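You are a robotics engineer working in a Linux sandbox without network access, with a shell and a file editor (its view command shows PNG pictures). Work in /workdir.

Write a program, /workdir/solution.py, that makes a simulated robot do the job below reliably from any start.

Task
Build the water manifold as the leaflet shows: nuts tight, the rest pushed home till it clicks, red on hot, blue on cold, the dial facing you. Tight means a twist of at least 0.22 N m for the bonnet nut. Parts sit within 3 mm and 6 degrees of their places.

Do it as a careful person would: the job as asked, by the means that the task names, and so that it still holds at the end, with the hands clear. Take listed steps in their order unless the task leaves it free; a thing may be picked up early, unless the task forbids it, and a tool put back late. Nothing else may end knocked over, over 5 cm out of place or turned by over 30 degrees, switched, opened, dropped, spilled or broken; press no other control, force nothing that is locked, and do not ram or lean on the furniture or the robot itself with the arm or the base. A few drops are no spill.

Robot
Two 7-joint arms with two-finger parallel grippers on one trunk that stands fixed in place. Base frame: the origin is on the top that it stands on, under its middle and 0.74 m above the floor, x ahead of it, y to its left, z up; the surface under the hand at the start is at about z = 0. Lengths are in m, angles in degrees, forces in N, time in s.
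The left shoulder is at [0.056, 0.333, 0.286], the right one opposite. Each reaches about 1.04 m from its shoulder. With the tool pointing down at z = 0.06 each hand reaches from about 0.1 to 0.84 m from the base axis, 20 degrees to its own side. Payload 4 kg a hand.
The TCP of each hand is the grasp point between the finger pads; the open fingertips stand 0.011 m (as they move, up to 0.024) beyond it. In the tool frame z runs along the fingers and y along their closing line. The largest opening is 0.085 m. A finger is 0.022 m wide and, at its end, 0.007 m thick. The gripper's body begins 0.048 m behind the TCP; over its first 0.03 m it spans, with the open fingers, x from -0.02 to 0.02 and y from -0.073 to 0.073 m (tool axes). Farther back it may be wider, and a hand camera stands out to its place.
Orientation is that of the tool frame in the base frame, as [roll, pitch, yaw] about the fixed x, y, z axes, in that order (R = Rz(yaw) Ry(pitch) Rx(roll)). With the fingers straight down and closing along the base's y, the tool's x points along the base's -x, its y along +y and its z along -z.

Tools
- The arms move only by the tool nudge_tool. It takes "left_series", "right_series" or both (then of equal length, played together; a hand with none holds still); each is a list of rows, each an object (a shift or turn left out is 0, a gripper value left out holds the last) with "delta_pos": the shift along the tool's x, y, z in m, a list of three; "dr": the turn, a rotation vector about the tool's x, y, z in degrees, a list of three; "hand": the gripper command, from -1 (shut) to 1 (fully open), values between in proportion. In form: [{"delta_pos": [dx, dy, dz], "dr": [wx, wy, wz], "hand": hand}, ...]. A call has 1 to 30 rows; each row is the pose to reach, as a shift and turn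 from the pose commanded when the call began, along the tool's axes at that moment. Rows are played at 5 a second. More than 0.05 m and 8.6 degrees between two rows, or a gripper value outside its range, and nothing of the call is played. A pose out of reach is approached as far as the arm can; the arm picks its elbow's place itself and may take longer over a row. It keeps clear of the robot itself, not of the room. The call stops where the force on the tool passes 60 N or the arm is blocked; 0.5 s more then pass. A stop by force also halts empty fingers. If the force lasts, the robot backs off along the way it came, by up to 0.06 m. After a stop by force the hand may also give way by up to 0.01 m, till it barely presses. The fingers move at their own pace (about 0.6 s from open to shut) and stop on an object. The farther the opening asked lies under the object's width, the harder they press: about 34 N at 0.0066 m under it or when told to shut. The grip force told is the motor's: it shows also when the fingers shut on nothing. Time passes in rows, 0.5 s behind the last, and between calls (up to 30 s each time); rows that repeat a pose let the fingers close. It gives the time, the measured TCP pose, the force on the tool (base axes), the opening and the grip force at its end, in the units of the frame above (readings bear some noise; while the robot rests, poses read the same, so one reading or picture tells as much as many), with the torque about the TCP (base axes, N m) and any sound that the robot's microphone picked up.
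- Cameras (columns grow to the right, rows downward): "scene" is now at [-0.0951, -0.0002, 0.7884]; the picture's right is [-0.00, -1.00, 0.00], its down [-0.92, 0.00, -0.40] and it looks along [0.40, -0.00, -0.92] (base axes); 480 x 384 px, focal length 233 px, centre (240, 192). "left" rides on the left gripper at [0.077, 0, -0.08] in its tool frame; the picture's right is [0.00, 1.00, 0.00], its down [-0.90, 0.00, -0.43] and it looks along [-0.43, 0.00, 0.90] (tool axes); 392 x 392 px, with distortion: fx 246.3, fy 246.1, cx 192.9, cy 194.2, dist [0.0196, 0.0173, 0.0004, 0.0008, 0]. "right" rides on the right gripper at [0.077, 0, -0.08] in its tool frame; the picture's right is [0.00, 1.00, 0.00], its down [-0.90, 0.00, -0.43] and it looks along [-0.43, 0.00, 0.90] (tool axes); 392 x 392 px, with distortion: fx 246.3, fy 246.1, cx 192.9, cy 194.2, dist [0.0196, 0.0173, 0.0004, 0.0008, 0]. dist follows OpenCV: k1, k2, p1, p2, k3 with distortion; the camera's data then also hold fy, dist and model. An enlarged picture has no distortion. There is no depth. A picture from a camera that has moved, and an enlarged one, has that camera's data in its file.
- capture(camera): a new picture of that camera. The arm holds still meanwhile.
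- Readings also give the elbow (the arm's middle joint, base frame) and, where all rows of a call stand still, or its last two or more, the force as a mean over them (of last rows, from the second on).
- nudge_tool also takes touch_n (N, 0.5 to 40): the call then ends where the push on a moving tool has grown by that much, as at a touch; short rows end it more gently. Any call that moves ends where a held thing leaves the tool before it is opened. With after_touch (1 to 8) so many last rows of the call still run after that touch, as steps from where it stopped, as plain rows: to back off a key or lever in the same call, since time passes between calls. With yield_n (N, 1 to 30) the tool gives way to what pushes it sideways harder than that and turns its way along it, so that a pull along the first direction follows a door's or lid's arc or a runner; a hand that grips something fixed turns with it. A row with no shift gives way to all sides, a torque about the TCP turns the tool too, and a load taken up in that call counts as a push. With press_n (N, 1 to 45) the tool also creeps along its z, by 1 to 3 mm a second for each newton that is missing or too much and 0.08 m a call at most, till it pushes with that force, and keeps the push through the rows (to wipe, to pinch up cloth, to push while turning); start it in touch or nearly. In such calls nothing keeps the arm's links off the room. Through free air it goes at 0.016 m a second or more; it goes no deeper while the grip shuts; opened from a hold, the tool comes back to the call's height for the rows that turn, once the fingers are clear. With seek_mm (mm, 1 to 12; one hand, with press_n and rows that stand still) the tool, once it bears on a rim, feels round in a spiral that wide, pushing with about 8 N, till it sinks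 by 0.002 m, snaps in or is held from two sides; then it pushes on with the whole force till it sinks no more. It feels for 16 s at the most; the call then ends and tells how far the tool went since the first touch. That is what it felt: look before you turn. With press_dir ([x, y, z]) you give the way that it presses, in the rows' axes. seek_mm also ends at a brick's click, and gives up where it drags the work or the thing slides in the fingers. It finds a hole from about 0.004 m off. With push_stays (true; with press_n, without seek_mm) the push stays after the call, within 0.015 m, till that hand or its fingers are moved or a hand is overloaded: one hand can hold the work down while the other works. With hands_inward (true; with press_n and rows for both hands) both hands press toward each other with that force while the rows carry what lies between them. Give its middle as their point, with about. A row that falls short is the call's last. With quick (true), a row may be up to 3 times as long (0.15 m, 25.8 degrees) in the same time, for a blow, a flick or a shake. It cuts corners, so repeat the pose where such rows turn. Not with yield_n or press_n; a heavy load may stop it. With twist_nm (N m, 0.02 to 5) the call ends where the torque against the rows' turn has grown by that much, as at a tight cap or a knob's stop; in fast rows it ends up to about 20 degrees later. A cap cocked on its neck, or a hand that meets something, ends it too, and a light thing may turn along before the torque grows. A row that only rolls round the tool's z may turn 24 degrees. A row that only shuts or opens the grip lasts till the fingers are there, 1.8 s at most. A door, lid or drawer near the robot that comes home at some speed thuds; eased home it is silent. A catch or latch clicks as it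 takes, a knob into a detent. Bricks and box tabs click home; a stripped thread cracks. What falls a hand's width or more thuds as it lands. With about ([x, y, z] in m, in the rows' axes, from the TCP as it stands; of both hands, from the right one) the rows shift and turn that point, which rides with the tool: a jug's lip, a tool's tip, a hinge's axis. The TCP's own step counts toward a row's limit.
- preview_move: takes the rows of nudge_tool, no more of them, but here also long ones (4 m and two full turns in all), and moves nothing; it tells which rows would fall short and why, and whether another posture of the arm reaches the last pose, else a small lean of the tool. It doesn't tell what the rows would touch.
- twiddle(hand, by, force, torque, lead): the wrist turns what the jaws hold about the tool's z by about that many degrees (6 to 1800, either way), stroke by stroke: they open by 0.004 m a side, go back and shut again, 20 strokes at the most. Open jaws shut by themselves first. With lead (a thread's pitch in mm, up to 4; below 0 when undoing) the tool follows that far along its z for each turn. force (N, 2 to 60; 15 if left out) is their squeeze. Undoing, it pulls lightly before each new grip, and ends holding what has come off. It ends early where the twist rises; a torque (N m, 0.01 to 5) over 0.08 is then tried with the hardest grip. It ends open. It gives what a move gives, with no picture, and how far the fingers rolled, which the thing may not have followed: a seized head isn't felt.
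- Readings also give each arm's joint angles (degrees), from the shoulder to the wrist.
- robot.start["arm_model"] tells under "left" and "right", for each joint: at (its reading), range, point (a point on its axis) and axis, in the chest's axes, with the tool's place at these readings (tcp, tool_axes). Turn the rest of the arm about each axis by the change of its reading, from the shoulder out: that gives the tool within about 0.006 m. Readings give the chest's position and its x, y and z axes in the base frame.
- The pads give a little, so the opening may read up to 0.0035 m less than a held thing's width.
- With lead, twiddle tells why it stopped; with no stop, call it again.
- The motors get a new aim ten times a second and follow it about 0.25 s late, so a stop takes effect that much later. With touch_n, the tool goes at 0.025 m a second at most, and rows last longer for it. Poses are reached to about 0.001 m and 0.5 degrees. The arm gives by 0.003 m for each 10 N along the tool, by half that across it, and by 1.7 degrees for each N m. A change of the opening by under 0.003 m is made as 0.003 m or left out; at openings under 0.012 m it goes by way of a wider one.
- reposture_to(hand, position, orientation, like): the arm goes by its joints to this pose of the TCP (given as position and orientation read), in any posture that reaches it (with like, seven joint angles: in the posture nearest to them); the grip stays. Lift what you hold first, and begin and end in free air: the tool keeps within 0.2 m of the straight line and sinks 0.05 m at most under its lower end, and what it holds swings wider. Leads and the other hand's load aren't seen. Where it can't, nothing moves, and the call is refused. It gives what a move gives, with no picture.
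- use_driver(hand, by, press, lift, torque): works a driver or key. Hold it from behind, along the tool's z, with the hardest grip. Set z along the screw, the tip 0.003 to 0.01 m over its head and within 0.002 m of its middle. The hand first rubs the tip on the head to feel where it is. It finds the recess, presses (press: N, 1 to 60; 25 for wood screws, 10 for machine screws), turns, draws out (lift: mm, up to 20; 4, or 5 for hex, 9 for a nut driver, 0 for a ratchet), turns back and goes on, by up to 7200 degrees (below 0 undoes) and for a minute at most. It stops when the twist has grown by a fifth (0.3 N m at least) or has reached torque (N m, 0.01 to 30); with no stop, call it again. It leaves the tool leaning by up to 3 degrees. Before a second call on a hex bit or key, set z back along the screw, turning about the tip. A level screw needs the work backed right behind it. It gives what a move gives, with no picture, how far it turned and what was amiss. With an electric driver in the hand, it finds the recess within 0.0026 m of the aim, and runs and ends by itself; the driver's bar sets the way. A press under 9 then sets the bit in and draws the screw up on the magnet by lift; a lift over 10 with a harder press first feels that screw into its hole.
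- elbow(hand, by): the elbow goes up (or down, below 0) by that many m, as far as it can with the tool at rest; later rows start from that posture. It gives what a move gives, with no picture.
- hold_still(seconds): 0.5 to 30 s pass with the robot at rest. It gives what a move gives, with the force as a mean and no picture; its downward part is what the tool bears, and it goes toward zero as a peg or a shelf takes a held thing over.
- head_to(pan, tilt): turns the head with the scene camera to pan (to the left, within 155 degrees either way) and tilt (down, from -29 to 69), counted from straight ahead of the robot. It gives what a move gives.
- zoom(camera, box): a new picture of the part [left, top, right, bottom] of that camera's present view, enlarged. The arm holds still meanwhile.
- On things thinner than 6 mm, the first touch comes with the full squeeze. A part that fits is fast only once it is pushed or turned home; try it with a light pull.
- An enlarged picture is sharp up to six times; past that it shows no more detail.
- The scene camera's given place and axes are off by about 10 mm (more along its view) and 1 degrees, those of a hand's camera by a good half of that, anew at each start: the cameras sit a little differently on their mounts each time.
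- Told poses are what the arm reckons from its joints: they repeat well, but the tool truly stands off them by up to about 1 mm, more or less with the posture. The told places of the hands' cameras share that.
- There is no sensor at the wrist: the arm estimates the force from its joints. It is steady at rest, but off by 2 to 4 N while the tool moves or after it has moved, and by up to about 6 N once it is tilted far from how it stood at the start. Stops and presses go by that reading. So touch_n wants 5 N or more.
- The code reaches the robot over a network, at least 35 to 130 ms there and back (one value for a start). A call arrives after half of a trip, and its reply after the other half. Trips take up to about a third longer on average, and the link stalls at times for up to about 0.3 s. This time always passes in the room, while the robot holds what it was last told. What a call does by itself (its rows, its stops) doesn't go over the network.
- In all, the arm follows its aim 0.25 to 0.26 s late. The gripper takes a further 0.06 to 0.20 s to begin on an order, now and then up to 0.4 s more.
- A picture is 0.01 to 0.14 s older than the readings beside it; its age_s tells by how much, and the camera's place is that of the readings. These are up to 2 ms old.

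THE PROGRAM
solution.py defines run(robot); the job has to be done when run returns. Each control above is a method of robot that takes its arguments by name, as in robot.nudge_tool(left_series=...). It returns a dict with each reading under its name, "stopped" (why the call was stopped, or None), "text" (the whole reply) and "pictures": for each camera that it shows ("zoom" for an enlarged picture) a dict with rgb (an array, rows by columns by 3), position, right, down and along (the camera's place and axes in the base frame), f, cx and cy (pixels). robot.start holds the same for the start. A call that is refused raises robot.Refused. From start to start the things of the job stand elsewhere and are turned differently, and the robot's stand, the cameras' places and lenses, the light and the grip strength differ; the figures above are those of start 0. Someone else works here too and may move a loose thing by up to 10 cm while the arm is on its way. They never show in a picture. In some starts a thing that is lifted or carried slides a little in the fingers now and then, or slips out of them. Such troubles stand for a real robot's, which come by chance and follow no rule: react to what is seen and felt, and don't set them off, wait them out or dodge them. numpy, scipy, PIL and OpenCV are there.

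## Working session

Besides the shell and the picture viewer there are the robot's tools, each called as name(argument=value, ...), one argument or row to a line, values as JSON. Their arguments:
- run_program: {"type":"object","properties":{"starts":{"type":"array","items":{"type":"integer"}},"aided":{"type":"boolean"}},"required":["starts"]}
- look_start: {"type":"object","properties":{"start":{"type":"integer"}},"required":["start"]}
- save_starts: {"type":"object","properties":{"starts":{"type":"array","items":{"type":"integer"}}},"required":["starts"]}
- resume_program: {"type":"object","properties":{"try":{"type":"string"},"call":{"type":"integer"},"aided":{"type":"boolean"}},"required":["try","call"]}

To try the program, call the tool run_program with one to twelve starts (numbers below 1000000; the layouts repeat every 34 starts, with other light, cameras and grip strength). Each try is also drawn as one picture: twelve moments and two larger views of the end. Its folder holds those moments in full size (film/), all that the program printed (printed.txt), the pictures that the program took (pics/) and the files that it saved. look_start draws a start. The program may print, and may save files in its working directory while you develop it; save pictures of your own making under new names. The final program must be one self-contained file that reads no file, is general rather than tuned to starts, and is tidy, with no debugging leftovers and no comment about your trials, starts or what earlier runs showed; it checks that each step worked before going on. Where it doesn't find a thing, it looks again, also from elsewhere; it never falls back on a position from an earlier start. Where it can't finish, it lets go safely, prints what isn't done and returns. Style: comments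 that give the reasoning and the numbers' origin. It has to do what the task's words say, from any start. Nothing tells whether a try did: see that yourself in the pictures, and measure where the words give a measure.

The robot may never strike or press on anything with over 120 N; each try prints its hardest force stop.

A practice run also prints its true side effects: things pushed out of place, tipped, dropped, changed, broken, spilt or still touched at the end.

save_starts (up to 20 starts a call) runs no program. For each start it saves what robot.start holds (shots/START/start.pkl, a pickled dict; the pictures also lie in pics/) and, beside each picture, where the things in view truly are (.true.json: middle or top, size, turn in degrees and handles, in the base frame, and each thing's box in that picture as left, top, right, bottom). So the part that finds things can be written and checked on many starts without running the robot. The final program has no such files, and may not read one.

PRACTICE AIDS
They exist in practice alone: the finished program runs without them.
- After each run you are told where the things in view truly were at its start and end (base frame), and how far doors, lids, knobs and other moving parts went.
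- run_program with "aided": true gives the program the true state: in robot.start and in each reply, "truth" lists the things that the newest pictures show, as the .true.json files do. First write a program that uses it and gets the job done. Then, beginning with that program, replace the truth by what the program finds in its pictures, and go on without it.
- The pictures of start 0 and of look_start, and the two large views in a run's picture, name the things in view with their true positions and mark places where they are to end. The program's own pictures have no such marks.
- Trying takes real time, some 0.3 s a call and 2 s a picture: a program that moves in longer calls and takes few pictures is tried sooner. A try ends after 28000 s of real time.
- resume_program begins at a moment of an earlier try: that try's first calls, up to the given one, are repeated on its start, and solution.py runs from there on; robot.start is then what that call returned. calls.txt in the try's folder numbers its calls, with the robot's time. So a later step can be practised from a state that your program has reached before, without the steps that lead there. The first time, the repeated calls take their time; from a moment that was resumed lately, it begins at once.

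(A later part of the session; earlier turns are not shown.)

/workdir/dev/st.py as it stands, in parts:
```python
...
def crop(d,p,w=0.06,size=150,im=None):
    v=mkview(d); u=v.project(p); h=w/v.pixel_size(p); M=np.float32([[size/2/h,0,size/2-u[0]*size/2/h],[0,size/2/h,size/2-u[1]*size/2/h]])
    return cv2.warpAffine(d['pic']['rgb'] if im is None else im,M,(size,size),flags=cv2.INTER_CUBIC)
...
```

run_program(
  starts=[24,25,26,27,28,29,30,31,32,33],
  aided=false,
)

```text
start 24: the program ran to its end; ended at 1596 s after 462 calls; force stops 0; side effects: none; picture: runs/035_start24/film.png
truly, at the start (base frame, m): valve cartridge middle [0.273, 0.252, 0.026], turned -149.0 degrees; valve cartridge middle [0.415, -0.367, 0.026], turned 178.0 degrees; bonnet nut middle [0.035, -0.19, 0.008], turned 34.0 degrees; red valve wheel middle [0.412, 0.068, 0.01], turned 91.0 degrees; red pipe stub middle [0.188, -0.407, 0.016], turned -90.0 degrees; bonnet nut middle [0.181, -0.094, 0.008], turned -166.0 degrees; red valve wheel middle [0.194, -0.321, 0.01], turned -32.0 degrees; red pipe stub middle [0.188, -0.001, 0.016], turned -90.0 degrees; bonnet nut middle [0.234, -0.513, 0.008], turned 81.0 degrees; blue valve wheel middle [0.171, 0.152, 0.01], turned 34.0 degrees; blue pipe stub middle [0.188, -0.451, 0.016], turned -90.0 degrees; bonnet nut middle [0.267, -0.685, 0.008], turned -127.0 degrees; blue valve wheel middle [0.433, -0.435, 0.01], turned 45.0 degrees; blue pipe stub middle [0.188, 0.043, 0.016], turned -90.0 degrees; hammer arrester middle [0.476, 0.196, 0.013], turned 38.0 degrees; hammer arrester middle [0.372, -0.717, 0.013], turned 15.0 degrees
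truly, at the end (base frame, m): valve cartridge middle [0.324, -0.07, 0.088], turned -39.0 degrees; valve cartridge middle [0.325, -0.273, 0.088], turned 148.0 degrees; red valve wheel middle [0.324, -0.07, 0.112], turned -114.0 degrees; red pipe stub middle [0.249, -0.137, 0.046], turned 90.0 degrees; red valve wheel middle [0.325, -0.136, 0.112], turned 89.0 degrees; red pipe stub middle [0.249, -0.07, 0.046], turned 90.0 degrees; bonnet nut middle [0.325, -0.273, 0.082], turned 121.0 degrees; blue valve wheel middle [0.325, -0.273, 0.112], turned 158.0 degrees; blue pipe stub middle [0.249, -0.34, 0.046], turned -90.0 degrees; bonnet nut middle [0.325, -0.34, 0.082], turned -149.0 degrees; blue valve wheel middle [0.324, -0.34, 0.112], turned 133.0 degrees; blue pipe stub middle [0.249, -0.273, 0.046], turned 90.0 degrees; hammer arrester middle [0.325, -0.005, 0.111], turned 83.0 degrees; hammer arrester middle [0.325, -0.405, 0.111], turned -107.0 degrees; pressure gauge middle [0.325, -0.208, 0.107], turned -90.0 degrees
The dial is 0.6 degrees from facing the front.
The manifold is built.

start 25: the program ran to its end; ended at 1410 s after 450 calls; force stops 0; side effects: none; picture: runs/035_start25/film.png
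truly, at the start (base frame, m): valve cartridge middle [0.252, 0.245, 0.026], turned 170.0 degrees; valve cartridge middle [0.031, 0.17, 0.026], turned -168.0 degrees; valve cartridge middle [0.508, -0.445, 0.026], turned -154.0 degrees; bonnet nut middle [0.221, -0.07, 0.008], turned -30.0 degrees; red valve wheel middle [0.471, 0.12, 0.01], turned 62.0 degrees; red pipe stub middle [0.238, -0.357, 0.016], turned -90.0 degrees; bonnet nut middle [0.453, 0.044, 0.008], turned 150.0 degrees; red valve wheel middle [0.184, -0.177, 0.01], turned -138.0 degrees; red pipe stub middle [0.238, 0.049, 0.016], turned -90.0 degrees; bonnet nut middle [0.517, -0.569, 0.008], turned -106.0 degrees; blue valve wheel middle [0.272, 0.166, 0.01], turned -111.0 degrees; blue pipe stub middle [0.238, -0.401, 0.016], turned -90.0 degrees; blue valve wheel middle [0.205, -0.253, 0.01], turned -23.0 degrees; blue pipe stub middle [0.238, 0.093, 0.016], turned -90.0 degrees; hammer arrester middle [0.258, 0.343, 0.013], turned -39.0 degrees; hammer arrester middle [0.311, -0.492, 0.013], turned 23.0 degrees
truly, at the end (base frame, m): red valve wheel middle [0.375, -0.02, 0.112], turned 127.0 degrees; red pipe stub middle [0.299, -0.087, 0.046], turned 90.0 degrees; bonnet nut middle [0.375, -0.02, 0.082], turned -13.0 degrees; red valve wheel middle [0.376, -0.087, 0.112], turned -75.0 degrees; red pipe stub middle [0.299, -0.02, 0.046], turned 90.0 degrees; bonnet nut middle [0.375, -0.29, 0.082], turned 145.0 degrees; blue valve wheel middle [0.376, -0.223, 0.112], turned 116.0 degrees; blue pipe stub middle [0.299, -0.29, 0.046], turned -90.0 degrees; bonnet nut middle [0.375, -0.223, 0.082], turned -43.0 degrees; blue valve wheel middle [0.375, -0.29, 0.112], turned 111.0 degrees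; blue pipe stub middle [0.299, -0.223, 0.046], turned 90.0 degrees; hammer arrester middle [0.375, 0.045, 0.111], turned 53.0 degrees; hammer arrester middle [0.375, -0.355, 0.111], turned 113.0 degrees; pressure gauge middle [0.375, -0.158, 0.107], turned -90.0 degrees
The dial is 0.6 degrees from facing the front.
The manifold is built.

start 26: the program ran to its end; ended at 1518 s after 485 calls; force stops 0; side effects: none; picture: runs/035_start26/film.png
truly, at the start (base frame, m): valve cartridge middle [0.503, 0.203, 0.026], turned -43.0 degrees; valve cartridge middle [0.455, 0.168, 0.026], turned 105.0 degrees; valve cartridge middle [0.616, -0.448, 0.026], turned 58.0 degrees; valve cartridge middle [0.243, -0.346, 0.026], turned 53.0 degrees; bonnet nut middle [0.27, -0.006, 0.008], turned 115.0 degrees; red pipe stub middle [0.238, -0.257, 0.016], turned -90.0 degrees; bonnet nut middle [0.474, 0.12, 0.008], turned -178.0 degrees; red valve wheel middle [0.564, -0.321, 0.01], turned -7.0 degrees; red pipe stub middle [0.238, 0.149, 0.016], turned -90.0 degrees; blue valve wheel middle [0.162, 0.261, 0.01], turned -65.0 degrees; blue pipe stub middle [0.238, -0.301, 0.016], turned -90.0 degrees; bonnet nut middle [0.256, -0.104, 0.008], turned -166.0 degrees; blue valve wheel middle [0.127, -0.113, 0.01], turned 69.0 degrees; blue pipe stub middle [0.238, 0.193, 0.016], turned -90.0 degrees; hammer arrester middle [0.236, 0.104, 0.013], turned -94.0 degrees; hammer arrester middle [0.242, -0.509, 0.013], turned 139.0 degrees
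truly, at the end (base frame, m): valve cartridge middle [0.376, 0.08, 0.088], turned -9.0 degrees; valve cartridge middle [0.376, 0.013, 0.088], turned 80.0 degrees; bonnet nut middle [0.375, 0.013, 0.082], turned -58.0 degrees; red valve wheel middle [0.376, 0.08, 0.112], turned 134.0 degrees; red pipe stub middle [0.299, 0.013, 0.046], turned -90.0 degrees; bonnet nut middle [0.375, 0.08, 0.082], turned 13.0 degrees; red valve wheel middle [0.376, 0.013, 0.112], turned 105.0 degrees; red pipe stub middle [0.299, 0.08, 0.046], turned 90.0 degrees; blue valve wheel middle [0.375, -0.122, 0.112], turned 37.0 degrees; blue pipe stub middle [0.299, -0.19, 0.046], turned 90.0 degrees; bonnet nut middle [0.375, -0.123, 0.082], turned 24.0 degrees; blue valve wheel middle [0.375, -0.189, 0.112], turned -105.0 degrees; blue pipe stub middle [0.299, -0.123, 0.046], turned -90.0 degrees; hammer arrester middle [0.375, 0.145, 0.111], turned -172.0 degrees; hammer arrester middle [0.375, -0.255, 0.111], turned -49.0 degrees; pressure gauge middle [0.375, -0.058, 0.107], turned -90.0 degrees
The dial is 0.5 degrees from facing the front.
The manifold is built.

start 27: the program ran to its end; ended at 1517 s after 482 calls; force stops 0; side effects: none; picture: runs/035_start27/film.png
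truly, at the start (base frame, m): valve cartridge middle [0.443, 0.07, 0.026], turned 24.0 degrees; valve cartridge middle [0.539, 0.199, 0.026], turned 72.0 degrees; valve cartridge middle [0.541, -0.442, 0.026], turned 88.0 degrees; bonnet nut middle [0.227, 0.203, 0.008], turned -64.0 degrees; red valve wheel middle [0.12, -0.121, 0.01], turned 58.0 degrees; red pipe stub middle [0.238, -0.357, 0.016], turned -90.0 degrees; bonnet nut middle [0.051, 0.181, 0.008], turned 77.0 degrees; red valve wheel middle [0.595, -0.59, 0.01], turned 1.0 degrees; red pipe stub middle [0.238, 0.049, 0.016], turned -90.0 degrees; bonnet nut middle [0.402, -0.426, 0.008], turned 36.0 degrees; blue valve wheel middle [0.114, 0.061, 0.01], turned 96.0 degrees; blue pipe stub middle [0.238, -0.401, 0.016], turned -90.0 degrees; blue valve wheel middle [0.161, -0.647, 0.01], turned 175.0 degrees; blue pipe stub middle [0.238, 0.093, 0.016], turned -90.0 degrees; hammer arrester middle [0.486, 0.31, 0.013], turned -67.0 degrees; hammer arrester middle [0.294, -0.485, 0.013], turned 56.0 degrees
truly, at the end (base frame, m): valve cartridge middle [0.375, -0.087, 0.088], turned -148.0 degrees; valve cartridge middle [0.375, -0.021, 0.088], turned -119.0 degrees; bonnet nut middle [0.375, -0.02, 0.082], turned 120.0 degrees; red valve wheel middle [0.375, -0.021, 0.112], turned 123.0 degrees; red pipe stub middle [0.299, -0.087, 0.046], turned -90.0 degrees; bonnet nut middle [0.375, -0.087, 0.082], turned 59.0 degrees; red valve wheel middle [0.375, -0.087, 0.112], turned 144.0 degrees; red pipe stub middle [0.299, -0.02, 0.046], turned 90.0 degrees; bonnet nut middle [0.375, -0.223, 0.082], turned -126.0 degrees; blue valve wheel middle [0.375, -0.222, 0.112], turned -162.0 degrees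; blue pipe stub middle [0.299, -0.29, 0.046], turned 90.0 degrees; blue valve wheel middle [0.375, -0.29, 0.112], turned -45.0 degrees; blue pipe stub middle [0.299, -0.223, 0.046], turned 90.0 degrees; hammer arrester middle [0.375, 0.045, 0.111], turned 83.0 degrees; hammer arrester middle [0.375, -0.355, 0.111], turned 112.0 degrees; pressure gauge middle [0.375, -0.158, 0.107], turned -90.0 degrees
Setback: the fingers did not get hold of a valve cartridge.
Setback: the red pipe stub has shifted in the fingers, and is to be taken anew.
Setback: a red pipe stub slipped out of the fingers.
The dial is 0.4 degrees from facing the front.
The manifold is built.

start 28: the program ran to its end; ended at 1383 s after 448 calls; force stops 0; side effects: none; picture: runs/035_start28/film.png
truly, at the start (base frame, m): valve cartridge middle [0.214, -0.008, 0.026], turned -30.0 degrees; valve cartridge middle [0.163, 0.09, 0.026], turned -4.0 degrees; valve cartridge middle [0.257, -0.1, 0.026], turned 126.0 degrees; valve cartridge middle [0.454, -0.261, 0.026], turned 53.0 degrees; bonnet nut middle [0.466, 0.176, 0.008], turned -93.0 degrees; red valve wheel middle [0.225, 0.418, 0.01], turned -98.0 degrees; red pipe stub middle [0.238, -0.257, 0.016], turned -90.0 degrees; bonnet nut middle [0.113, 0.239, 0.008], turned 43.0 degrees; red valve wheel middle [0.252, -0.36, 0.01], turned -132.0 degrees; red pipe stub middle [0.238, 0.149, 0.016], turned -90.0 degrees; bonnet nut middle [0.173, -0.416, 0.008], turned 124.0 degrees; blue valve wheel middle [0.317, 0.249, 0.01], turned -79.0 degrees; blue pipe stub middle [0.238, -0.301, 0.016], turned -90.0 degrees; bonnet nut middle [0.203, -0.593, 0.008], turned 88.0 degrees; blue valve wheel middle [0.303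, -0.496, 0.01], turned 159.0 degrees; blue pipe stub middle [0.238, 0.193, 0.016], turned -90.0 degrees
truly, at the end (base frame, m): valve cartridge middle [0.374, 0.08, 0.088], turned 158.0 degrees; valve cartridge middle [0.375, -0.189, 0.088], turned 105.0 degrees; bonnet nut middle [0.375, 0.013, 0.082], turned 101.0 degrees; red valve wheel middle [0.374, 0.08, 0.112], turned 158.0 degrees; red pipe stub middle [0.299, 0.013, 0.046], turned -90.0 degrees; bonnet nut middle [0.375, 0.08, 0.082], turned -125.0 degrees; red valve wheel middle [0.375, 0.014, 0.112], turned -30.0 degrees; red pipe stub middle [0.299, 0.08, 0.046], turned 90.0 degrees; bonnet nut middle [0.375, -0.123, 0.082], turned 120.0 degrees; blue valve wheel middle [0.376, -0.123, 0.112], turned 44.0 degrees; blue pipe stub middle [0.299, -0.19, 0.046], turned 90.0 degrees; bonnet nut middle [0.375, -0.19, 0.082], turned -4.0 degrees; blue valve wheel middle [0.375, -0.189, 0.112], turned 121.0 degrees; blue pipe stub middle [0.299, -0.123, 0.046], turned -90.0 degrees; hammer arrester middle [0.375, 0.145, 0.111], turned -112.0 degrees; hammer arrester middle [0.375, -0.255, 0.111], turned -47.0 degrees
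Setback: the blue pipe stub has shifted in the fingers, and is to be taken anew.
Setback: the blue pipe stub has shifted in the fingers, and is to be taken anew.
The dial is 1.0 degrees from facing the front.
The manifold is built.

start 29: the program ran to its end; ended at 1536 s after 504 calls; force stops 0; side effects: none; picture: runs/035_start29/film.png
truly, at the start (base frame, m): valve cartridge middle [0.491, -0.109, 0.026], turned -173.0 degrees; valve cartridge middle [0.352, 0.1, 0.026], turned -38.0 degrees; valve cartridge middle [0.242, -0.152, 0.026], turned -4.0 degrees; valve cartridge middle [0.279, -0.601, 0.026], turned 158.0 degrees; bonnet nut middle [0.272, -0.027, 0.008], turned 129.0 degrees; red valve wheel middle [0.145, 0.129, 0.01], turned -113.0 degrees; red pipe stub middle [0.238, -0.357, 0.016], turned -90.0 degrees; bonnet nut middle [0.312, 0.337, 0.008], turned 1.0 degrees; red valve wheel middle [0.55, -0.445, 0.01], turned -111.0 degrees; red pipe stub middle [0.238, 0.049, 0.016], turned -90.0 degrees; bonnet nut middle [0.117, -0.193, 0.008], turned -94.0 degrees; blue valve wheel middle [0.19, -0.008, 0.01], turned -99.0 degrees; blue pipe stub middle [0.238, -0.401, 0.016], turned -90.0 degrees; bonnet nut middle [0.291, -0.522, 0.008], turned -81.0 degrees; blue valve wheel middle [0.271, -0.209, 0.01], turned 139.0 degrees; blue pipe stub middle [0.238, 0.093, 0.016], turned -90.0 degrees
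truly, at the end (base frame, m): valve cartridge middle [0.375, -0.087, 0.088], turned -129.0 degrees; valve cartridge middle [0.375, -0.02, 0.088], turned -65.0 degrees; bonnet nut middle [0.375, -0.087, 0.082], turned -38.0 degrees; red valve wheel middle [0.375, -0.02, 0.112], turned 25.0 degrees; red pipe stub middle [0.299, -0.087, 0.046], turned -90.0 degrees; bonnet nut middle [0.375, -0.02, 0.082], turned -168.0 degrees; red valve wheel middle [0.375, -0.087, 0.112], turned 25.0 degrees; red pipe stub middle [0.299, -0.02, 0.046], turned 90.0 degrees; bonnet nut middle [0.375, -0.223, 0.082], turned -137.0 degrees; blue valve wheel middle [0.375, -0.223, 0.112], turned 111.0 degrees; blue pipe stub middle [0.299, -0.29, 0.046], turned -90.0 degrees; bonnet nut middle [0.375, -0.29, 0.082], turned -75.0 degrees; blue valve wheel middle [0.375, -0.29, 0.112], turned 116.0 degrees; blue pipe stub middle [0.299, -0.223, 0.046], turned 90.0 degrees; hammer arrester middle [0.375, -0.355, 0.111], turned 84.0 degrees; hammer arrester middle [0.375, 0.045, 0.111], turned 52.0 degrees
Setback: the left arm was stopped: stopped (left hand): the held thing left the tool; the commanded pose is now the measured one.
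Setback: a bonnet nut slipped out of the fingers.
Setback: a hammer arrester slipped out of the fingers.
The dial is 0.5 degrees from facing the front.
The manifold is built.

start 30: the program ran to its end; ended at 1443 s after 446 calls; force stops 0; side effects: none; picture: runs/035_start30/film.png
truly, at the start (base frame, m): valve cartridge middle [-0.006, 0.269, 0.026], turned -142.0 degrees; valve cartridge middle [0.185, -0.38, 0.026], turned -146.0 degrees; valve cartridge middle [0.314, -0.349, 0.026], turned 62.0 degrees; bonnet nut middle [0.474, 0.105, 0.008], turned -24.0 degrees; red valve wheel middle [0.189, 0.081, 0.01], turned 179.0 degrees; red pipe stub middle [0.238, -0.257, 0.016], turned -90.0 degrees; bonnet nut middle [0.256, 0.276, 0.008], turned -32.0 degrees; red valve wheel middle [0.516, -0.381, 0.01], turned 39.0 degrees; red pipe stub middle [0.238, 0.149, 0.016], turned -90.0 degrees; bonnet nut middle [0.289, -0.442, 0.008], turned -6.0 degrees; blue valve wheel middle [0.269, 0.441, 0.01], turned 106.0 degrees; blue pipe stub middle [0.238, -0.301, 0.016], turned -90.0 degrees; bonnet nut middle [0.585, -0.287, 0.008], turned 60.0 degrees; blue valve wheel middle [0.367, -0.499, 0.01], turned 13.0 degrees; blue pipe stub middle [0.238, 0.193, 0.016], turned -90.0 degrees; hammer arrester middle [0.186, 0.375, 0.013], turned 45.0 degrees
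truly, at the end (base frame, m): bonnet nut middle [0.375, 0.013, 0.082], turned 164.0 degrees; red valve wheel middle [0.375, 0.08, 0.112], turned 25.0 degrees; red pipe stub middle [0.299, 0.013, 0.046], turned 90.0 degrees; bonnet nut middle [0.375, 0.08, 0.082], turned 163.0 degrees; red valve wheel middle [0.375, 0.013, 0.112], turned 180.0 degrees; red pipe stub middle [0.299, 0.08, 0.046], turned -90.0 degrees; blue valve wheel middle [0.375, -0.123, 0.112], turned -150.0 degrees; blue pipe stub middle [0.299, -0.19, 0.046], turned 90.0 degrees; blue valve wheel middle [0.375, -0.19, 0.112], turned 161.0 degrees; blue pipe stub middle [0.299, -0.123, 0.046], turned -90.0 degrees; hammer arrester middle [0.375, 0.145, 0.111], turned 53.0 degrees; hammer arrester middle [0.375, -0.255, 0.111], turned 174.0 degrees; pressure gauge middle [0.375, -0.058, 0.107], turned -90.0 degrees
The dial is 1.1 degrees from facing the front.
The manifold is built.

start 31: the program ran to its end; ended at 1489 s after 496 calls; force stops 0; side effects: none; picture: runs/035_start31/film.png
truly, at the start (base frame, m): valve cartridge middle [0.292, 0.396, 0.026], turned 118.0 degrees; valve cartridge middle [0.182, 0.148, 0.026], turned 57.0 degrees; valve cartridge middle [0.275, -0.219, 0.026], turned 162.0 degrees; valve cartridge middle [0.111, -0.258, 0.026], turned -42.0 degrees; bonnet nut middle [0.435, 0.356, 0.008], turned -101.0 degrees; red valve wheel middle [0.417, 0.112, 0.01], turned 91.0 degrees; red pipe stub middle [0.238, -0.357, 0.016], turned -90.0 degrees; bonnet nut middle [0.274, 0.273, 0.008], turned -57.0 degrees; red valve wheel middle [0.183, -0.266, 0.01], turned 103.0 degrees; red pipe stub middle [0.238, 0.049, 0.016], turned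 -90.0 degrees; bonnet nut middle [0.163, -0.104, 0.008], turned 49.0 degrees; blue valve wheel middle [0.599, 0.201, 0.01], turned 139.0 degrees; blue pipe stub middle [0.238, -0.401, 0.016], turned -90.0 degrees; bonnet nut middle [0.497, -0.453, 0.008], turned -71.0 degrees; blue pipe stub middle [0.238, 0.093, 0.016], turned -90.0 degrees; hammer arrester middle [0.27, -0.084, 0.013], turned 161.0 degrees
truly, at the end (base frame, m): bonnet nut middle [0.375, -0.02, 0.082], turned 89.0 degrees; red valve wheel middle [0.374, -0.02, 0.112], turned -115.0 degrees; red pipe stub middle [0.299, -0.087, 0.046], turned -90.0 degrees; bonnet nut middle [0.375, -0.087, 0.082], turned 136.0 degrees; red valve wheel middle [0.375, -0.087, 0.112], turned 174.0 degrees; red pipe stub middle [0.299, -0.02, 0.046], turned 90.0 degrees; bonnet nut middle [0.375, -0.223, 0.082], turned 44.0 degrees; blue valve wheel middle [0.376, -0.223, 0.112], turned 131.0 degrees; blue pipe stub middle [0.299, -0.29, 0.046], turned -90.0 degrees; bonnet nut middle [0.375, -0.29, 0.082], turned 108.0 degrees; blue valve wheel middle [0.375, -0.29, 0.112], turned -63.0 degrees; blue pipe stub middle [0.299, -0.223, 0.046], turned 90.0 degrees; hammer arrester middle [0.375, 0.045, 0.111], turned -171.0 degrees; hammer arrester middle [0.375, -0.355, 0.111], turned -107.0 degrees; pressure gauge middle [0.375, -0.158, 0.107], turned -90.0 degrees
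Setback: a pressure gauge slipped out of the fingers.
The dial is 0.3 degrees from facing the front.
The manifold is built.

start 32: the program ran to its end; ended at 1388 s after 448 calls; force stops 0; side effects: none; picture: runs/035_start32/film.png
truly, at the start (base frame, m): valve cartridge middle [0.21, 0.122, 0.026], turned 134.0 degrees; valve cartridge middle [0.197, 0.423, 0.026], turned -132.0 degrees; valve cartridge middle [0.263, -0.015, 0.026], turned 156.0 degrees; valve cartridge middle [0.237, -0.108, 0.026], turned 13.0 degrees; bonnet nut middle [0.444, 0.18, 0.008], turned 155.0 degrees; red valve wheel middle [0.529, 0.335, 0.01], turned 19.0 degrees; red pipe stub middle [0.238, -0.157, 0.016], turned -90.0 degrees; red valve wheel middle [0.176, -0.099, 0.01], turned 141.0 degrees; red pipe stub middle [0.238, 0.249, 0.016], turned -90.0 degrees; bonnet nut middle [0.15, 0.052, 0.008], turned -132.0 degrees; blue valve wheel middle [0.314, 0.403, 0.01], turned -42.0 degrees; blue pipe stub middle [0.238, -0.201, 0.016], turned -90.0 degrees; bonnet nut middle [0.203, -0.269, 0.008], turned -146.0 degrees; blue valve wheel middle [0.252, -0.349, 0.01], turned -149.0 degrees; blue pipe stub middle [0.238, 0.293, 0.016], turned -90.0 degrees; hammer arrester middle [0.47, -0.038, 0.013], turned -33.0 degrees
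truly, at the end (base frame, m): valve cartridge middle [0.375, -0.023, 0.088], turned 33.0 degrees; bonnet nut middle [0.375, 0.113, 0.082], turned -14.0 degrees; red valve wheel middle [0.375, 0.18, 0.112], turned -12.0 degrees; red pipe stub middle [0.299, 0.113, 0.046], turned 90.0 degrees; bonnet nut middle [0.375, 0.18, 0.082], turned -165.0 degrees; red valve wheel middle [0.375, 0.113, 0.112], turned -116.0 degrees; red pipe stub middle [0.299, 0.18, 0.046], turned -90.0 degrees; bonnet nut middle [0.375, -0.023, 0.082], turned 54.0 degrees; blue valve wheel middle [0.375, -0.023, 0.112], turned 148.0 degrees; blue pipe stub middle [0.299, -0.09, 0.046], turned 90.0 degrees; bonnet nut middle [0.375, -0.09, 0.082], turned 46.0 degrees; blue valve wheel middle [0.375, -0.09, 0.112], turned -10.0 degrees; blue pipe stub middle [0.299, -0.023, 0.046], turned -90.0 degrees; hammer arrester middle [0.375, 0.245, 0.111], turned 114.0 degrees; hammer arrester middle [0.375, -0.155, 0.111], turned -37.0 degrees; pressure gauge middle [0.375, 0.042, 0.107], turned -90.0 degrees
Setback: the fingers did not get hold of a bonnet nut.
The dial is 0.7 degrees from facing the front.
The manifold is built.

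start 33: the program ran to its end; ended at 1577 s after 513 calls; force stops 0; side effects: none; picture: runs/035_start33/film.png
truly, at the start (base frame, m): valve cartridge middle [0.116, 0.152, 0.026], turned 159.0 degrees; valve cartridge middle [0.366, 0.466, 0.026], turned -17.0 degrees; valve cartridge middle [0.408, -0.093, 0.026], turned 113.0 degrees; valve cartridge middle [0.046, -0.142, 0.026], turned 102.0 degrees; bonnet nut middle [0.247, 0.398, 0.008], turned 104.0 degrees; red valve wheel middle [0.229, 0.109, 0.01], turned -154.0 degrees; red pipe stub middle [0.188, -0.207, 0.016], turned -90.0 degrees; red valve wheel middle [0.422, -0.182, 0.01], turned 140.0 degrees; red pipe stub middle [0.188, 0.199, 0.016], turned -90.0 degrees; bonnet nut middle [0.535, -0.345, 0.008], turned 134.0 degrees; blue valve wheel middle [0.404, 0.187, 0.01], turned 152.0 degrees; blue pipe stub middle [0.188, -0.251, 0.016], turned -90.0 degrees; bonnet nut middle [0.455, -0.26, 0.008], turned -97.0 degrees; blue valve wheel middle [0.154, -0.026, 0.01], turned 10.0 degrees; blue pipe stub middle [0.188, 0.243, 0.016], turned -90.0 degrees; hammer arrester middle [0.494, 0.325, 0.013], turned -79.0 degrees
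truly, at the end (base frame, m): valve cartridge middle [0.325, 0.13, 0.088], turned 138.0 degrees; bonnet nut middle [0.325, 0.13, 0.082], turned 14.0 degrees; red valve wheel middle [0.325, 0.13, 0.112], turned -33.0 degrees; red pipe stub middle [0.249, 0.063, 0.046], turned -90.0 degrees; bonnet nut middle [0.325, 0.063, 0.082], turned -87.0 degrees; red valve wheel middle [0.325, 0.064, 0.112], turned -165.0 degrees; red pipe stub middle [0.249, 0.13, 0.046], turned 90.0 degrees; bonnet nut middle [0.325, -0.14, 0.082], turned 56.0 degrees; blue valve wheel middle [0.325, -0.073, 0.112], turned -50.0 degrees; blue pipe stub middle [0.249, -0.14, 0.046], turned 90.0 degrees; bonnet nut middle [0.325, -0.073, 0.082], turned 96.0 degrees; blue valve wheel middle [0.325, -0.14, 0.112], turned 63.0 degrees; blue pipe stub middle [0.249, -0.073, 0.046], turned -90.0 degrees; hammer arrester middle [0.325, 0.195, 0.111], turned 99.0 degrees; hammer arrester middle [0.325, -0.205, 0.111], turned 36.0 degrees; pressure gauge middle [0.325, -0.008, 0.107], turned -90.0 degrees
The dial is 0.8 degrees from facing the front.
The manifold is built.
```

```bash
cd /workdir && md5sum solution.py dev/final_candidate_1.py; ls runs/035_start28 runs/035_start28/film; head -5 runs/035_start28/calls.txt | cut -c1-250; grep -n -i twiddle runs/035_start28/calls.txt | cut -c1-300; tail -12 runs/035_start28/calls.txt | cut -c1-250; for r in runs/035_start*; do echo "$r snaps $(grep -c -i snap $r/calls.txt) twiddles $(grep -c twiddle $r/calls.txt) torque $(grep -c 'rose to the torque' $r/calls.txt) thuds $(grep -c -i thud $r/calls.txt) cracks $(grep -c -i crack $r/calls.txt)"; done
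```

```text
037d9c2013c5204bb4652d42f998fd38  solution.py
037d9c2013c5204bb4652d42f998fd38  dev/final_candidate_1.py
runs/035_start28:
calls.txt
film
film.png
pics
printed.txt
solution.py

runs/035_start28/film:
00_0s.png
01_38s.png
02_67s.png
03_113s.png
04_171s.png
05_215s.png
06_366s.png
07_511s.png
08_798s.png
09_1093s.png
10_1216s.png
11_1383s.png
1 0.2 s zoom
2 1.7 s zoom
3 6.7 s reposture_to
4 9.3 s reposture_to
5 11.9 s reposture_to
124:124 325.0 s twiddle
125:125 366.4 s twiddle
148:148 469.3 s twiddle
149:149 510.6 s twiddle
170:170 608.8 s twiddle
171:171 649.5 s twiddle
194:194 757.3 s twiddle
195:195 797.7 s twiddle
433 1352.8 s zoom
434 1355.5 s reposture_to
435 1360.2 s reposture_to
436 1365.4 s reposture_to
437 1366.6 s nudge_tool
438 1370.3 s nudge_tool
439 1371.7 s nudge_tool
440 1374.8 s nudge_tool
441 1376.2 s nudge_tool
442 1378.3 s nudge_tool
443 1378.4 s zoom
444 1383.2 s reposture_to
runs/035_start24 snaps 0 twiddles 8 torque 0 thuds 0 cracks 0
runs/035_start25 snaps 0 twiddles 8 torque 0 thuds 0 cracks 0
runs/035_start26 snaps 0 twiddles 8 torque 0 thuds 0 cracks 0
runs/035_start27 snaps 0 twiddles 8 torque 0 thuds 0 cracks 0
runs/035_start28 snaps 0 twiddles 8 torque 0 thuds 0 cracks 0
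runs/035_start29 snaps 0 twiddles 8 torque 0 thuds 0 cracks 0
runs/035_start30 snaps 0 twiddles 8 torque 0 thuds 0 cracks 0
runs/035_start31 snaps 0 twiddles 8 torque 0 thuds 0 cracks 0
runs/035_start32 snaps 0 twiddles 8 torque 0 thuds 0 cracks 0
runs/035_start33 snaps 0 twiddles 8 torque 0 thuds 0 cracks 0
```

View /workdir/runs/035_start28/film.png

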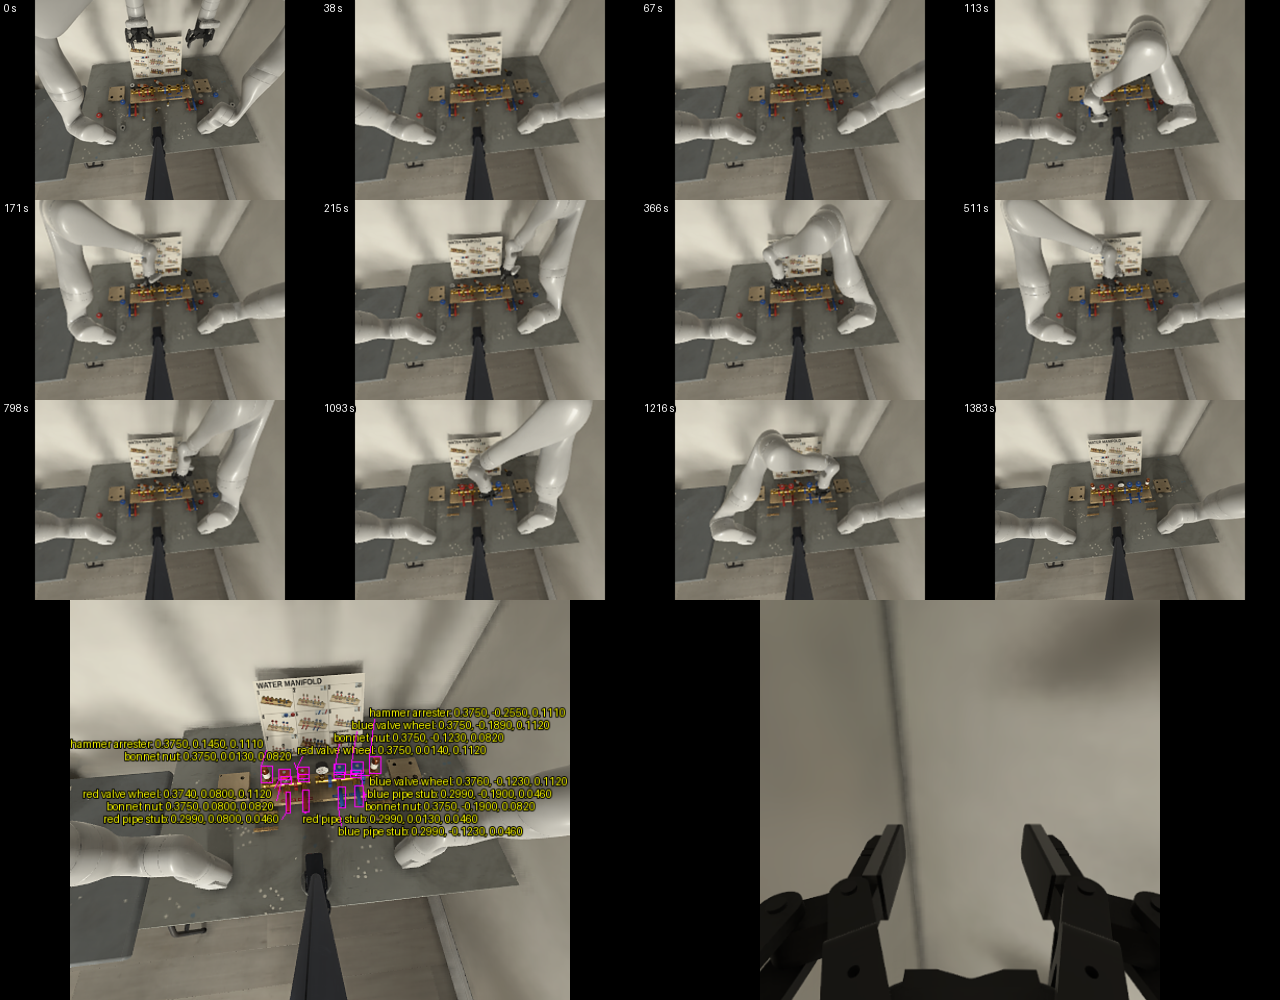

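View /workdir/runs/035_start29/film.png

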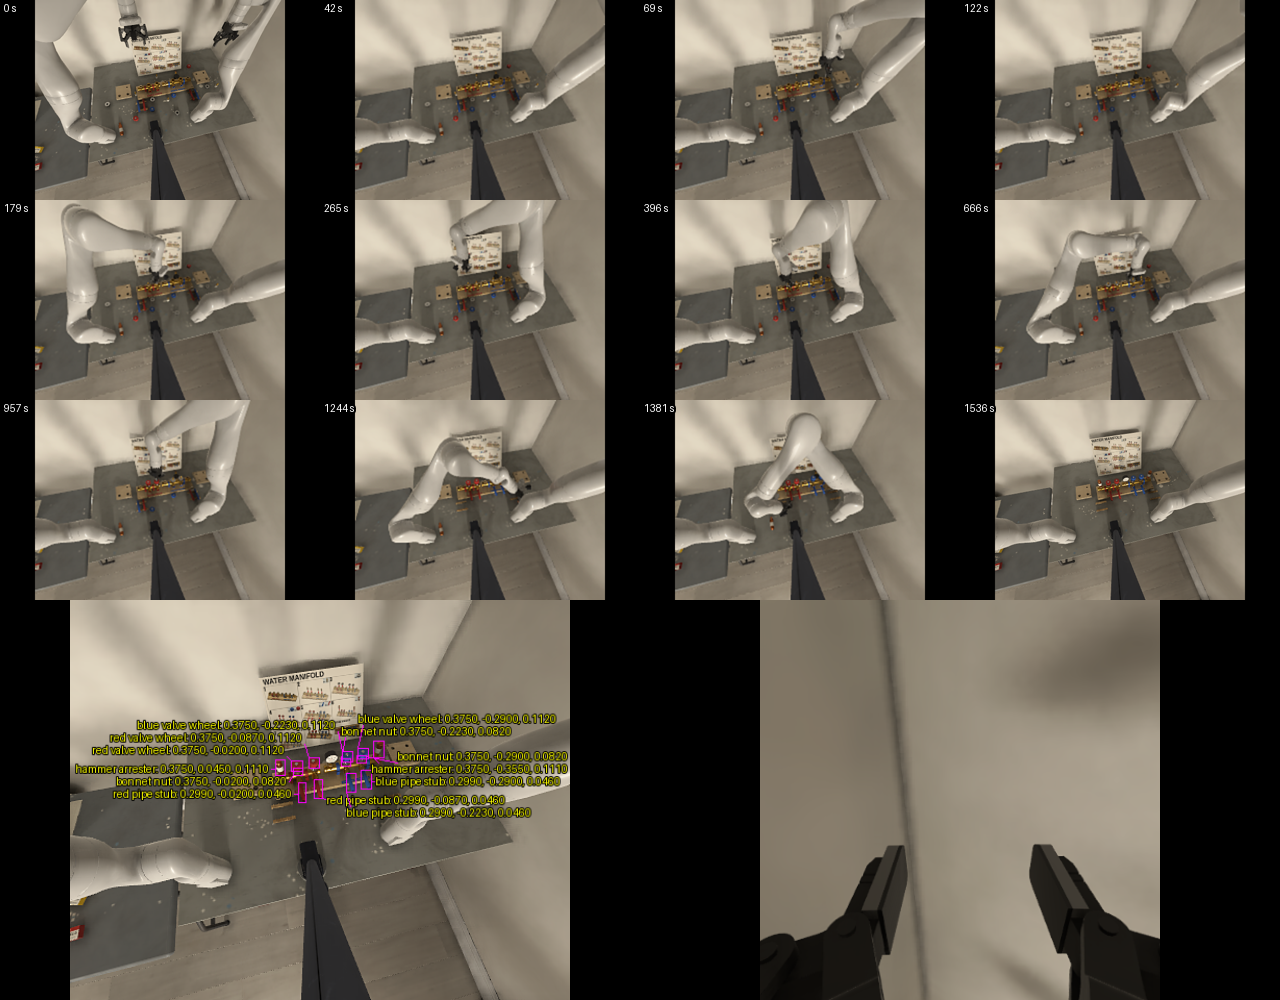

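```bash
cd /workdir && ls runs/035_start28/pics | tail -4; python3 - <<'E'
import glob
from PIL import Image, ImageDraw
W=Image.new('RGB',(5*330,2*330+2*264))
for k,s in enumerate(range(24,34)):
    p=sorted(glob.glob(f'runs/035_start{s}/pics/*.png')+glob.glob(f'runs/035_start{s}/pics/*.jpg'))[-1]
    im=Image.open(p).convert('RGB').resize((330,330)); ImageDraw.Draw(im).text((4,4),str(s),fill='yellow')
    W.paste(im,((k%5)*330,(k//5)*330))
    f=Image.open(sorted(glob.glob(f'runs/035_start{s}/film/*.png'))[-1]).convert('RGB')
    w,h=f.size
    c=f.crop((int(w*.28),int(h*.25),int(w*.72),int(h*.69))).resize((330,264),Image.LANCZOS); ImageDraw.Draw(c).text((4,4),str(s),fill='yellow')
    W.paste(c,((k%5)*330,660+(k//5)*264))
W.save('dev/final_ends.png')
E
grep -h -c "" runs/035_start*/printed.txt | tr '\n' ' '; echo; grep -h "Setback" runs/035_start*/printed.txt | sort | uniq -c; for r in runs/035_start*; do cmp $r/solution.py solution.py || echo differs $r; done
```

```text
489_zoom.json
489_zoom.png
499_zoom.json
499_zoom.png
2 2 2 5 4 5 2 3 3 2 
      1 Setback: a bonnet nut slipped out of the fingers.
      1 Setback: a hammer arrester slipped out of the fingers.
      1 Setback: a pressure gauge slipped out of the fingers.
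      1 Setback: a red pipe stub slipped out of the fingers.
      2 Setback: the blue pipe stub has shifted in the fingers, and is to be taken anew.
      1 Setback: the fingers did not get hold of a bonnet nut.
      1 Setback: the fingers did not get hold of a valve cartridge.
      1 Setback: the left arm was stopped: stopped (left hand): the held thing left the tool; the commanded pose is now the measured one.
      1 Setback: the red pipe stub has shifted in the fingers, and is to be taken anew.
```

View /workdir/dev/final_ends.png

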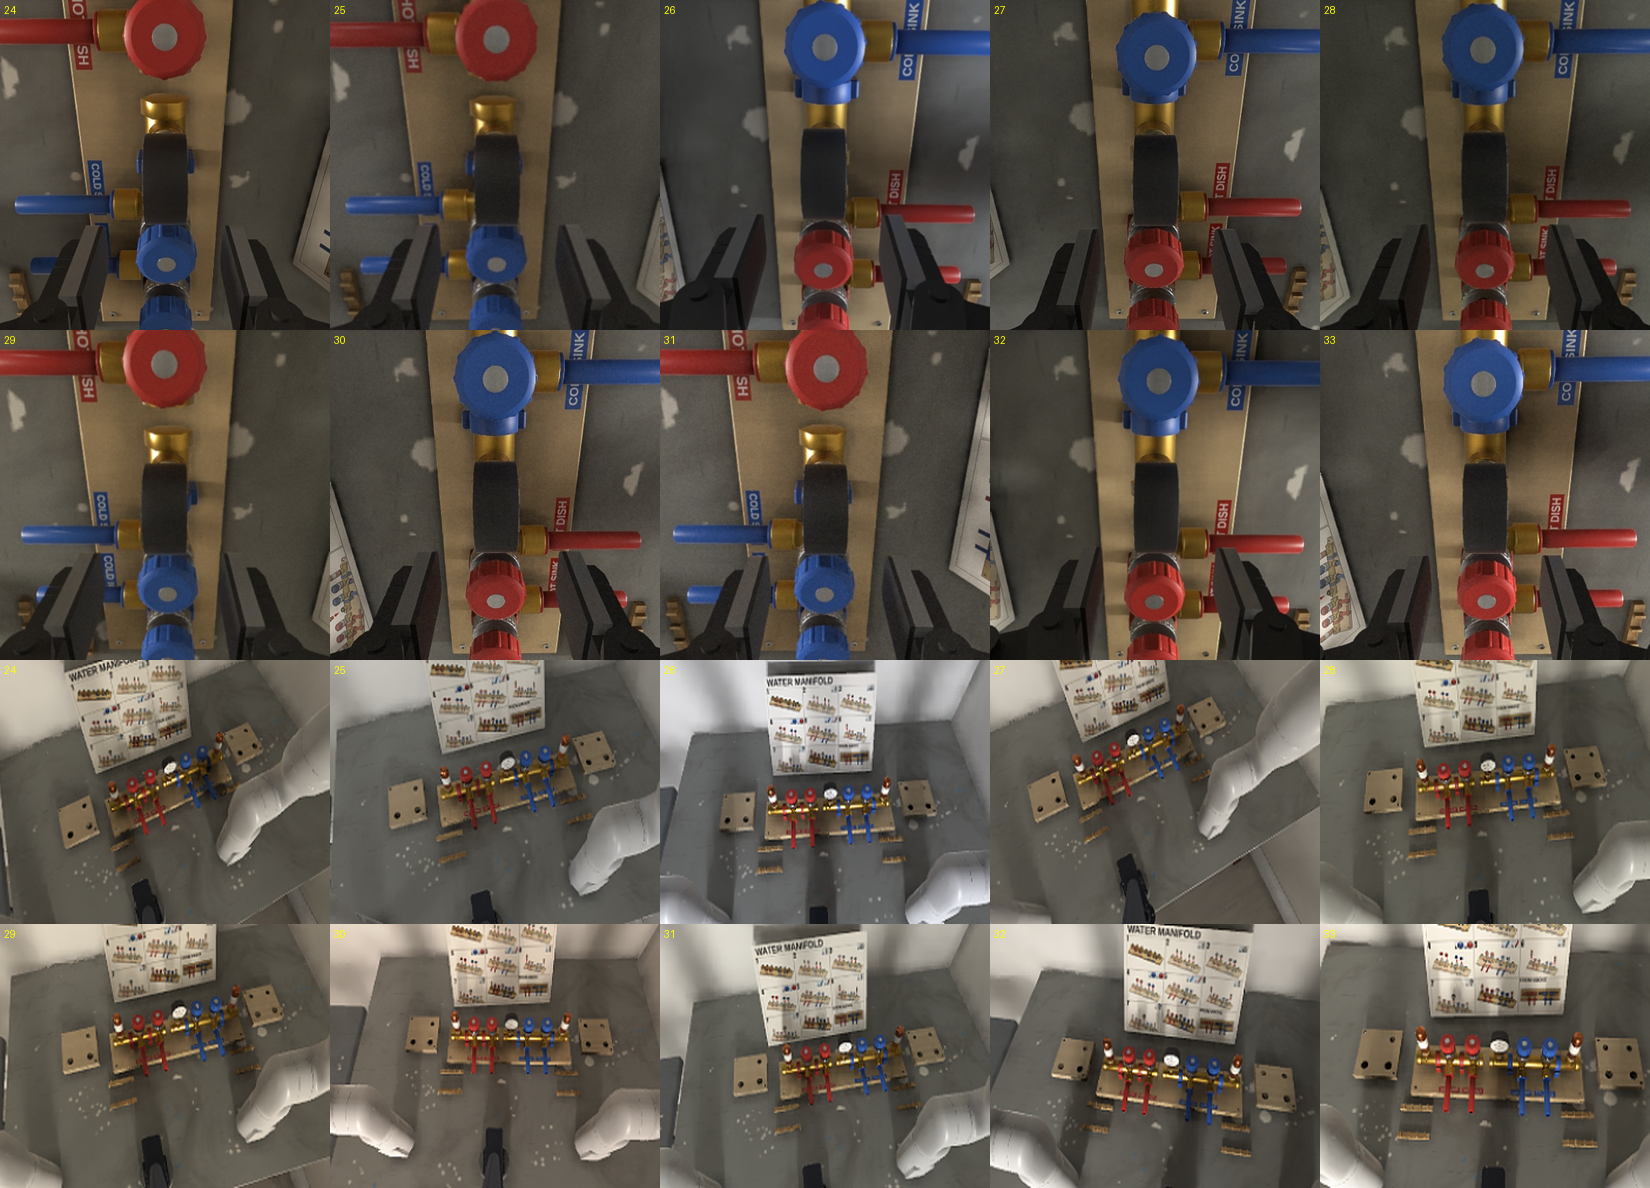

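```bash
cd /workdir && for n in $(ls runs | cut -d_ -f1 | sort -u | tail -14); do t=0; b=0; s=""; for r in runs/${n}_*; do t=$((t+1)); grep -q "manifold is built" $r/printed.txt 2>/dev/null && b=$((b+1)) || s="$s $(basename $r)"; done; f=$(ls -d runs/${n}_* | head -1); echo "$n tries $t built $b stress $(grep -c -i stress $f/solution.py) notbuilt:$s  [$(ls -d runs/${n}_* | sed 's/.*_//' | tr '\n' ' ' | cut -c1-110)]"; done; tail -4 runs/033_start363/printed.txt | cut -c1-250; md5sum solution.py
```

```text
022 tries 1 built 0 stress 0 notbuilt: 022_start2  [start2 ]
023 tries 4 built 4 stress 0 notbuilt:  [start1 start10 start2 start5 ]
024 tries 1 built 0 stress 0 notbuilt: 024_start1  [start1 ]
025 tries 1 built 0 stress 0 notbuilt: 025_start1  [start1 ]
026 tries 1 built 0 stress 0 notbuilt: 026_start1  [start1 ]
027 tries 6 built 4 stress 0 notbuilt: 027_start6 027_start7  [start11 start12 start6 start7 start8 start9 ]
028 tries 8 built 1 stress 2 notbuilt: 028_start34 028_start37 028_start40 028_start41 028_start48 028_start49 028_start50  [start34 start37 start40 start41 start47 start48 start49 start50 ]
029 tries 9 built 9 stress 0 notbuilt:  [start68 start71 start72 start74 start75 start81 start82 start83 start84 ]
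030 tries 8 built 3 stress 2 notbuilt: 030_start103 030_start107 030_start112 030_start116 030_start117  [start102 start103 start106 start107 start110 start112 start116 start117 ]
031 tries 7 built 7 stress 0 notbuilt:  [start17 start18 start19 start20 start21 start22 start23 ]
032 tries 12 built 12 stress 0 notbuilt:  [start340 start341 start342 start343 start344 start345 start346 start347 start348 start349 start350 start351 ]
033 tries 12 built 11 stress 0 notbuilt: 033_start363  [start352 start353 start354 start355 start356 start357 start358 start359 start360 start361 start362 start363 ]
034 tries 8 built 8 stress 0 notbuilt:  [start363 start378 start380 start387 start394 start397 start412 start431 ]
035 tries 10 built 10 stress 0 notbuilt:  [start24 start25 start26 start27 start28 start29 start30 start31 start32 start33 ]
Not done: the red pipe stub at y = 68 mm, the blue pipe stub at y = -68 mm, the blue pipe stub at y = -135 mm, the hammer arrester at y = 200 mm, the hammer arr
calls 418 clock 1419 real 1024
037d9c2013c5204bb4652d42f998fd38  solution.py
```

```bash
cd /workdir && cat dev/stress.py | head -70; for r in runs/030_* runs/027_start6 runs/027_start7; do echo "== $r"; grep -v -E "^calls" $r/printed.txt | tail -4 | cut -c1-200; done
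```

```text
# ---- dev stress: drop carried parts on purpose ----
_follow = Room.follow
_rng = None
P_DROP = 0.35
def _drop_follow(self, arm, route):
    global _rng
    F = _S['F']
    if _rng is None: _rng = np.random.default_rng(int(abs(self.link.robot.start['pictures']['scene']['rgb'].astype(int).sum())))
    if not F.held or F.held.arm is not arm or _rng.random() > P_DROP: return _follow(self, arm, route)
    parts = [self.stretch(arm, a, b) for a, b in zip(route, route[1:])]
    T = np.concatenate([p[0] for p in parts]); J = np.concatenate([p[1] for p in parts]); seg = np.concatenate([[i] * len(p[0]) for i, p in enumerate(parts)])
    k = int(np.clip(_rng.uniform(-0.15, 1.1), 0, 1) * (len(T) - 1))
    if k > 1:
        r = _follow(self, arm, route[:seg[k] + 1] + [(T[k], J[k]) if k < len(T) - 1 else route[-1]])
        if r: return r
    v = T[min(k + 2, len(T) - 1), :3, 3] - T[k, :3, 3]
    v = unit(v * (1, 1, 0)) * 0.012 * (0 < k < len(T) - 8)
    L('DROP', F.held.part.kind.name, _d(apply(arm.pose @ F.held.hold, F.held.part.kind.centre)))
    arm.play([shift(v * s) @ arm.pose for s in (0, 1, 2, 3, 3)], F.held.width + 0.008)
    arm.set_gap(0)
    raise Setback('stress drop')
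Room.follow = _drop_follow
def _assemble(self):
    for slots in self.steps:
        if not persist(lambda: self.advance(slots), 7 * len(slots) + 8):
            L('LOST', [str(s) for s in slots if not s.done], [k.name for k in self.sight.missing()])
            for k in self.sight.missing():
                if k in [s.kind for s in slots]: k.count -= 1
            if slots[0].kind.family in ('cartridge', 'nut'):
                for i, s in enumerate(list(slots)):
                    if not s.done:
                        for later in self.steps[self.steps.index(slots) + 1:3]: later[:] = [t for t in later if t.pose[1, 3] != s.pose[1, 3]]
Fitter.assemble = _assemble
LIMIT = 5000
== runs/030_start102
The dial is 0.1 degrees from facing the front.
The manifold is built.
== runs/030_start103
The dial is 0.3 degrees from facing the front.
Not done: the valve cartridge at y = 68 mm, the valve cartridge at y = -135 mm, the hammer arrester at y = -200 mm.
== runs/030_start106
The dial is 1.0 degrees from facing the front.
The manifold is built.
== runs/030_start107
The dial is 0.3 degrees from facing the front.
The dial is 0.3 degrees from facing the front.
Not done: the valve cartridge at y = 68 mm, the red valve wheel at y = 135 mm, the pressure gauge at y = -3 mm.
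== runs/030_start110
The dial is 0.3 degrees from facing the front.
The manifold is built.
== runs/030_start112
The dial is 1.2 degrees from facing the front.
Not done: the blue valve wheel at y = -135 mm, the blue pipe stub at y = -135 mm.
== runs/030_start116
The dial is 1.4 degrees from facing the front.
Not done: the hammer arrester at y = -200 mm.
== runs/030_start117
The dial is 0.3 degrees from facing the front.
Not done: the blue valve wheel at y = -135 mm.
== runs/027_start6
Setback: no bonnet nut is to be found.
Setback: no bonnet nut is to be found.
Setback: no bonnet nut is to be found.
Not done: the bonnet nut at y = -135 mm, the red valve wheel at y = 135 mm, the red valve wheel at y = 68 mm, the blue valve wheel at y = -68 mm, the blue valve wheel at y = -135 mm, the red pipe stub
== runs/027_start7
Setback: no way was found to fetch the hammer arrester at y = -200 mm.
Setback: no way was found to fetch the hammer arrester at y = -200 mm.
Setback: no way was found to fetch the hammer arrester at y = -200 mm.
Not done: the hammer arrester at y = -200 mm, the pressure gauge at y = -3 mm.
```

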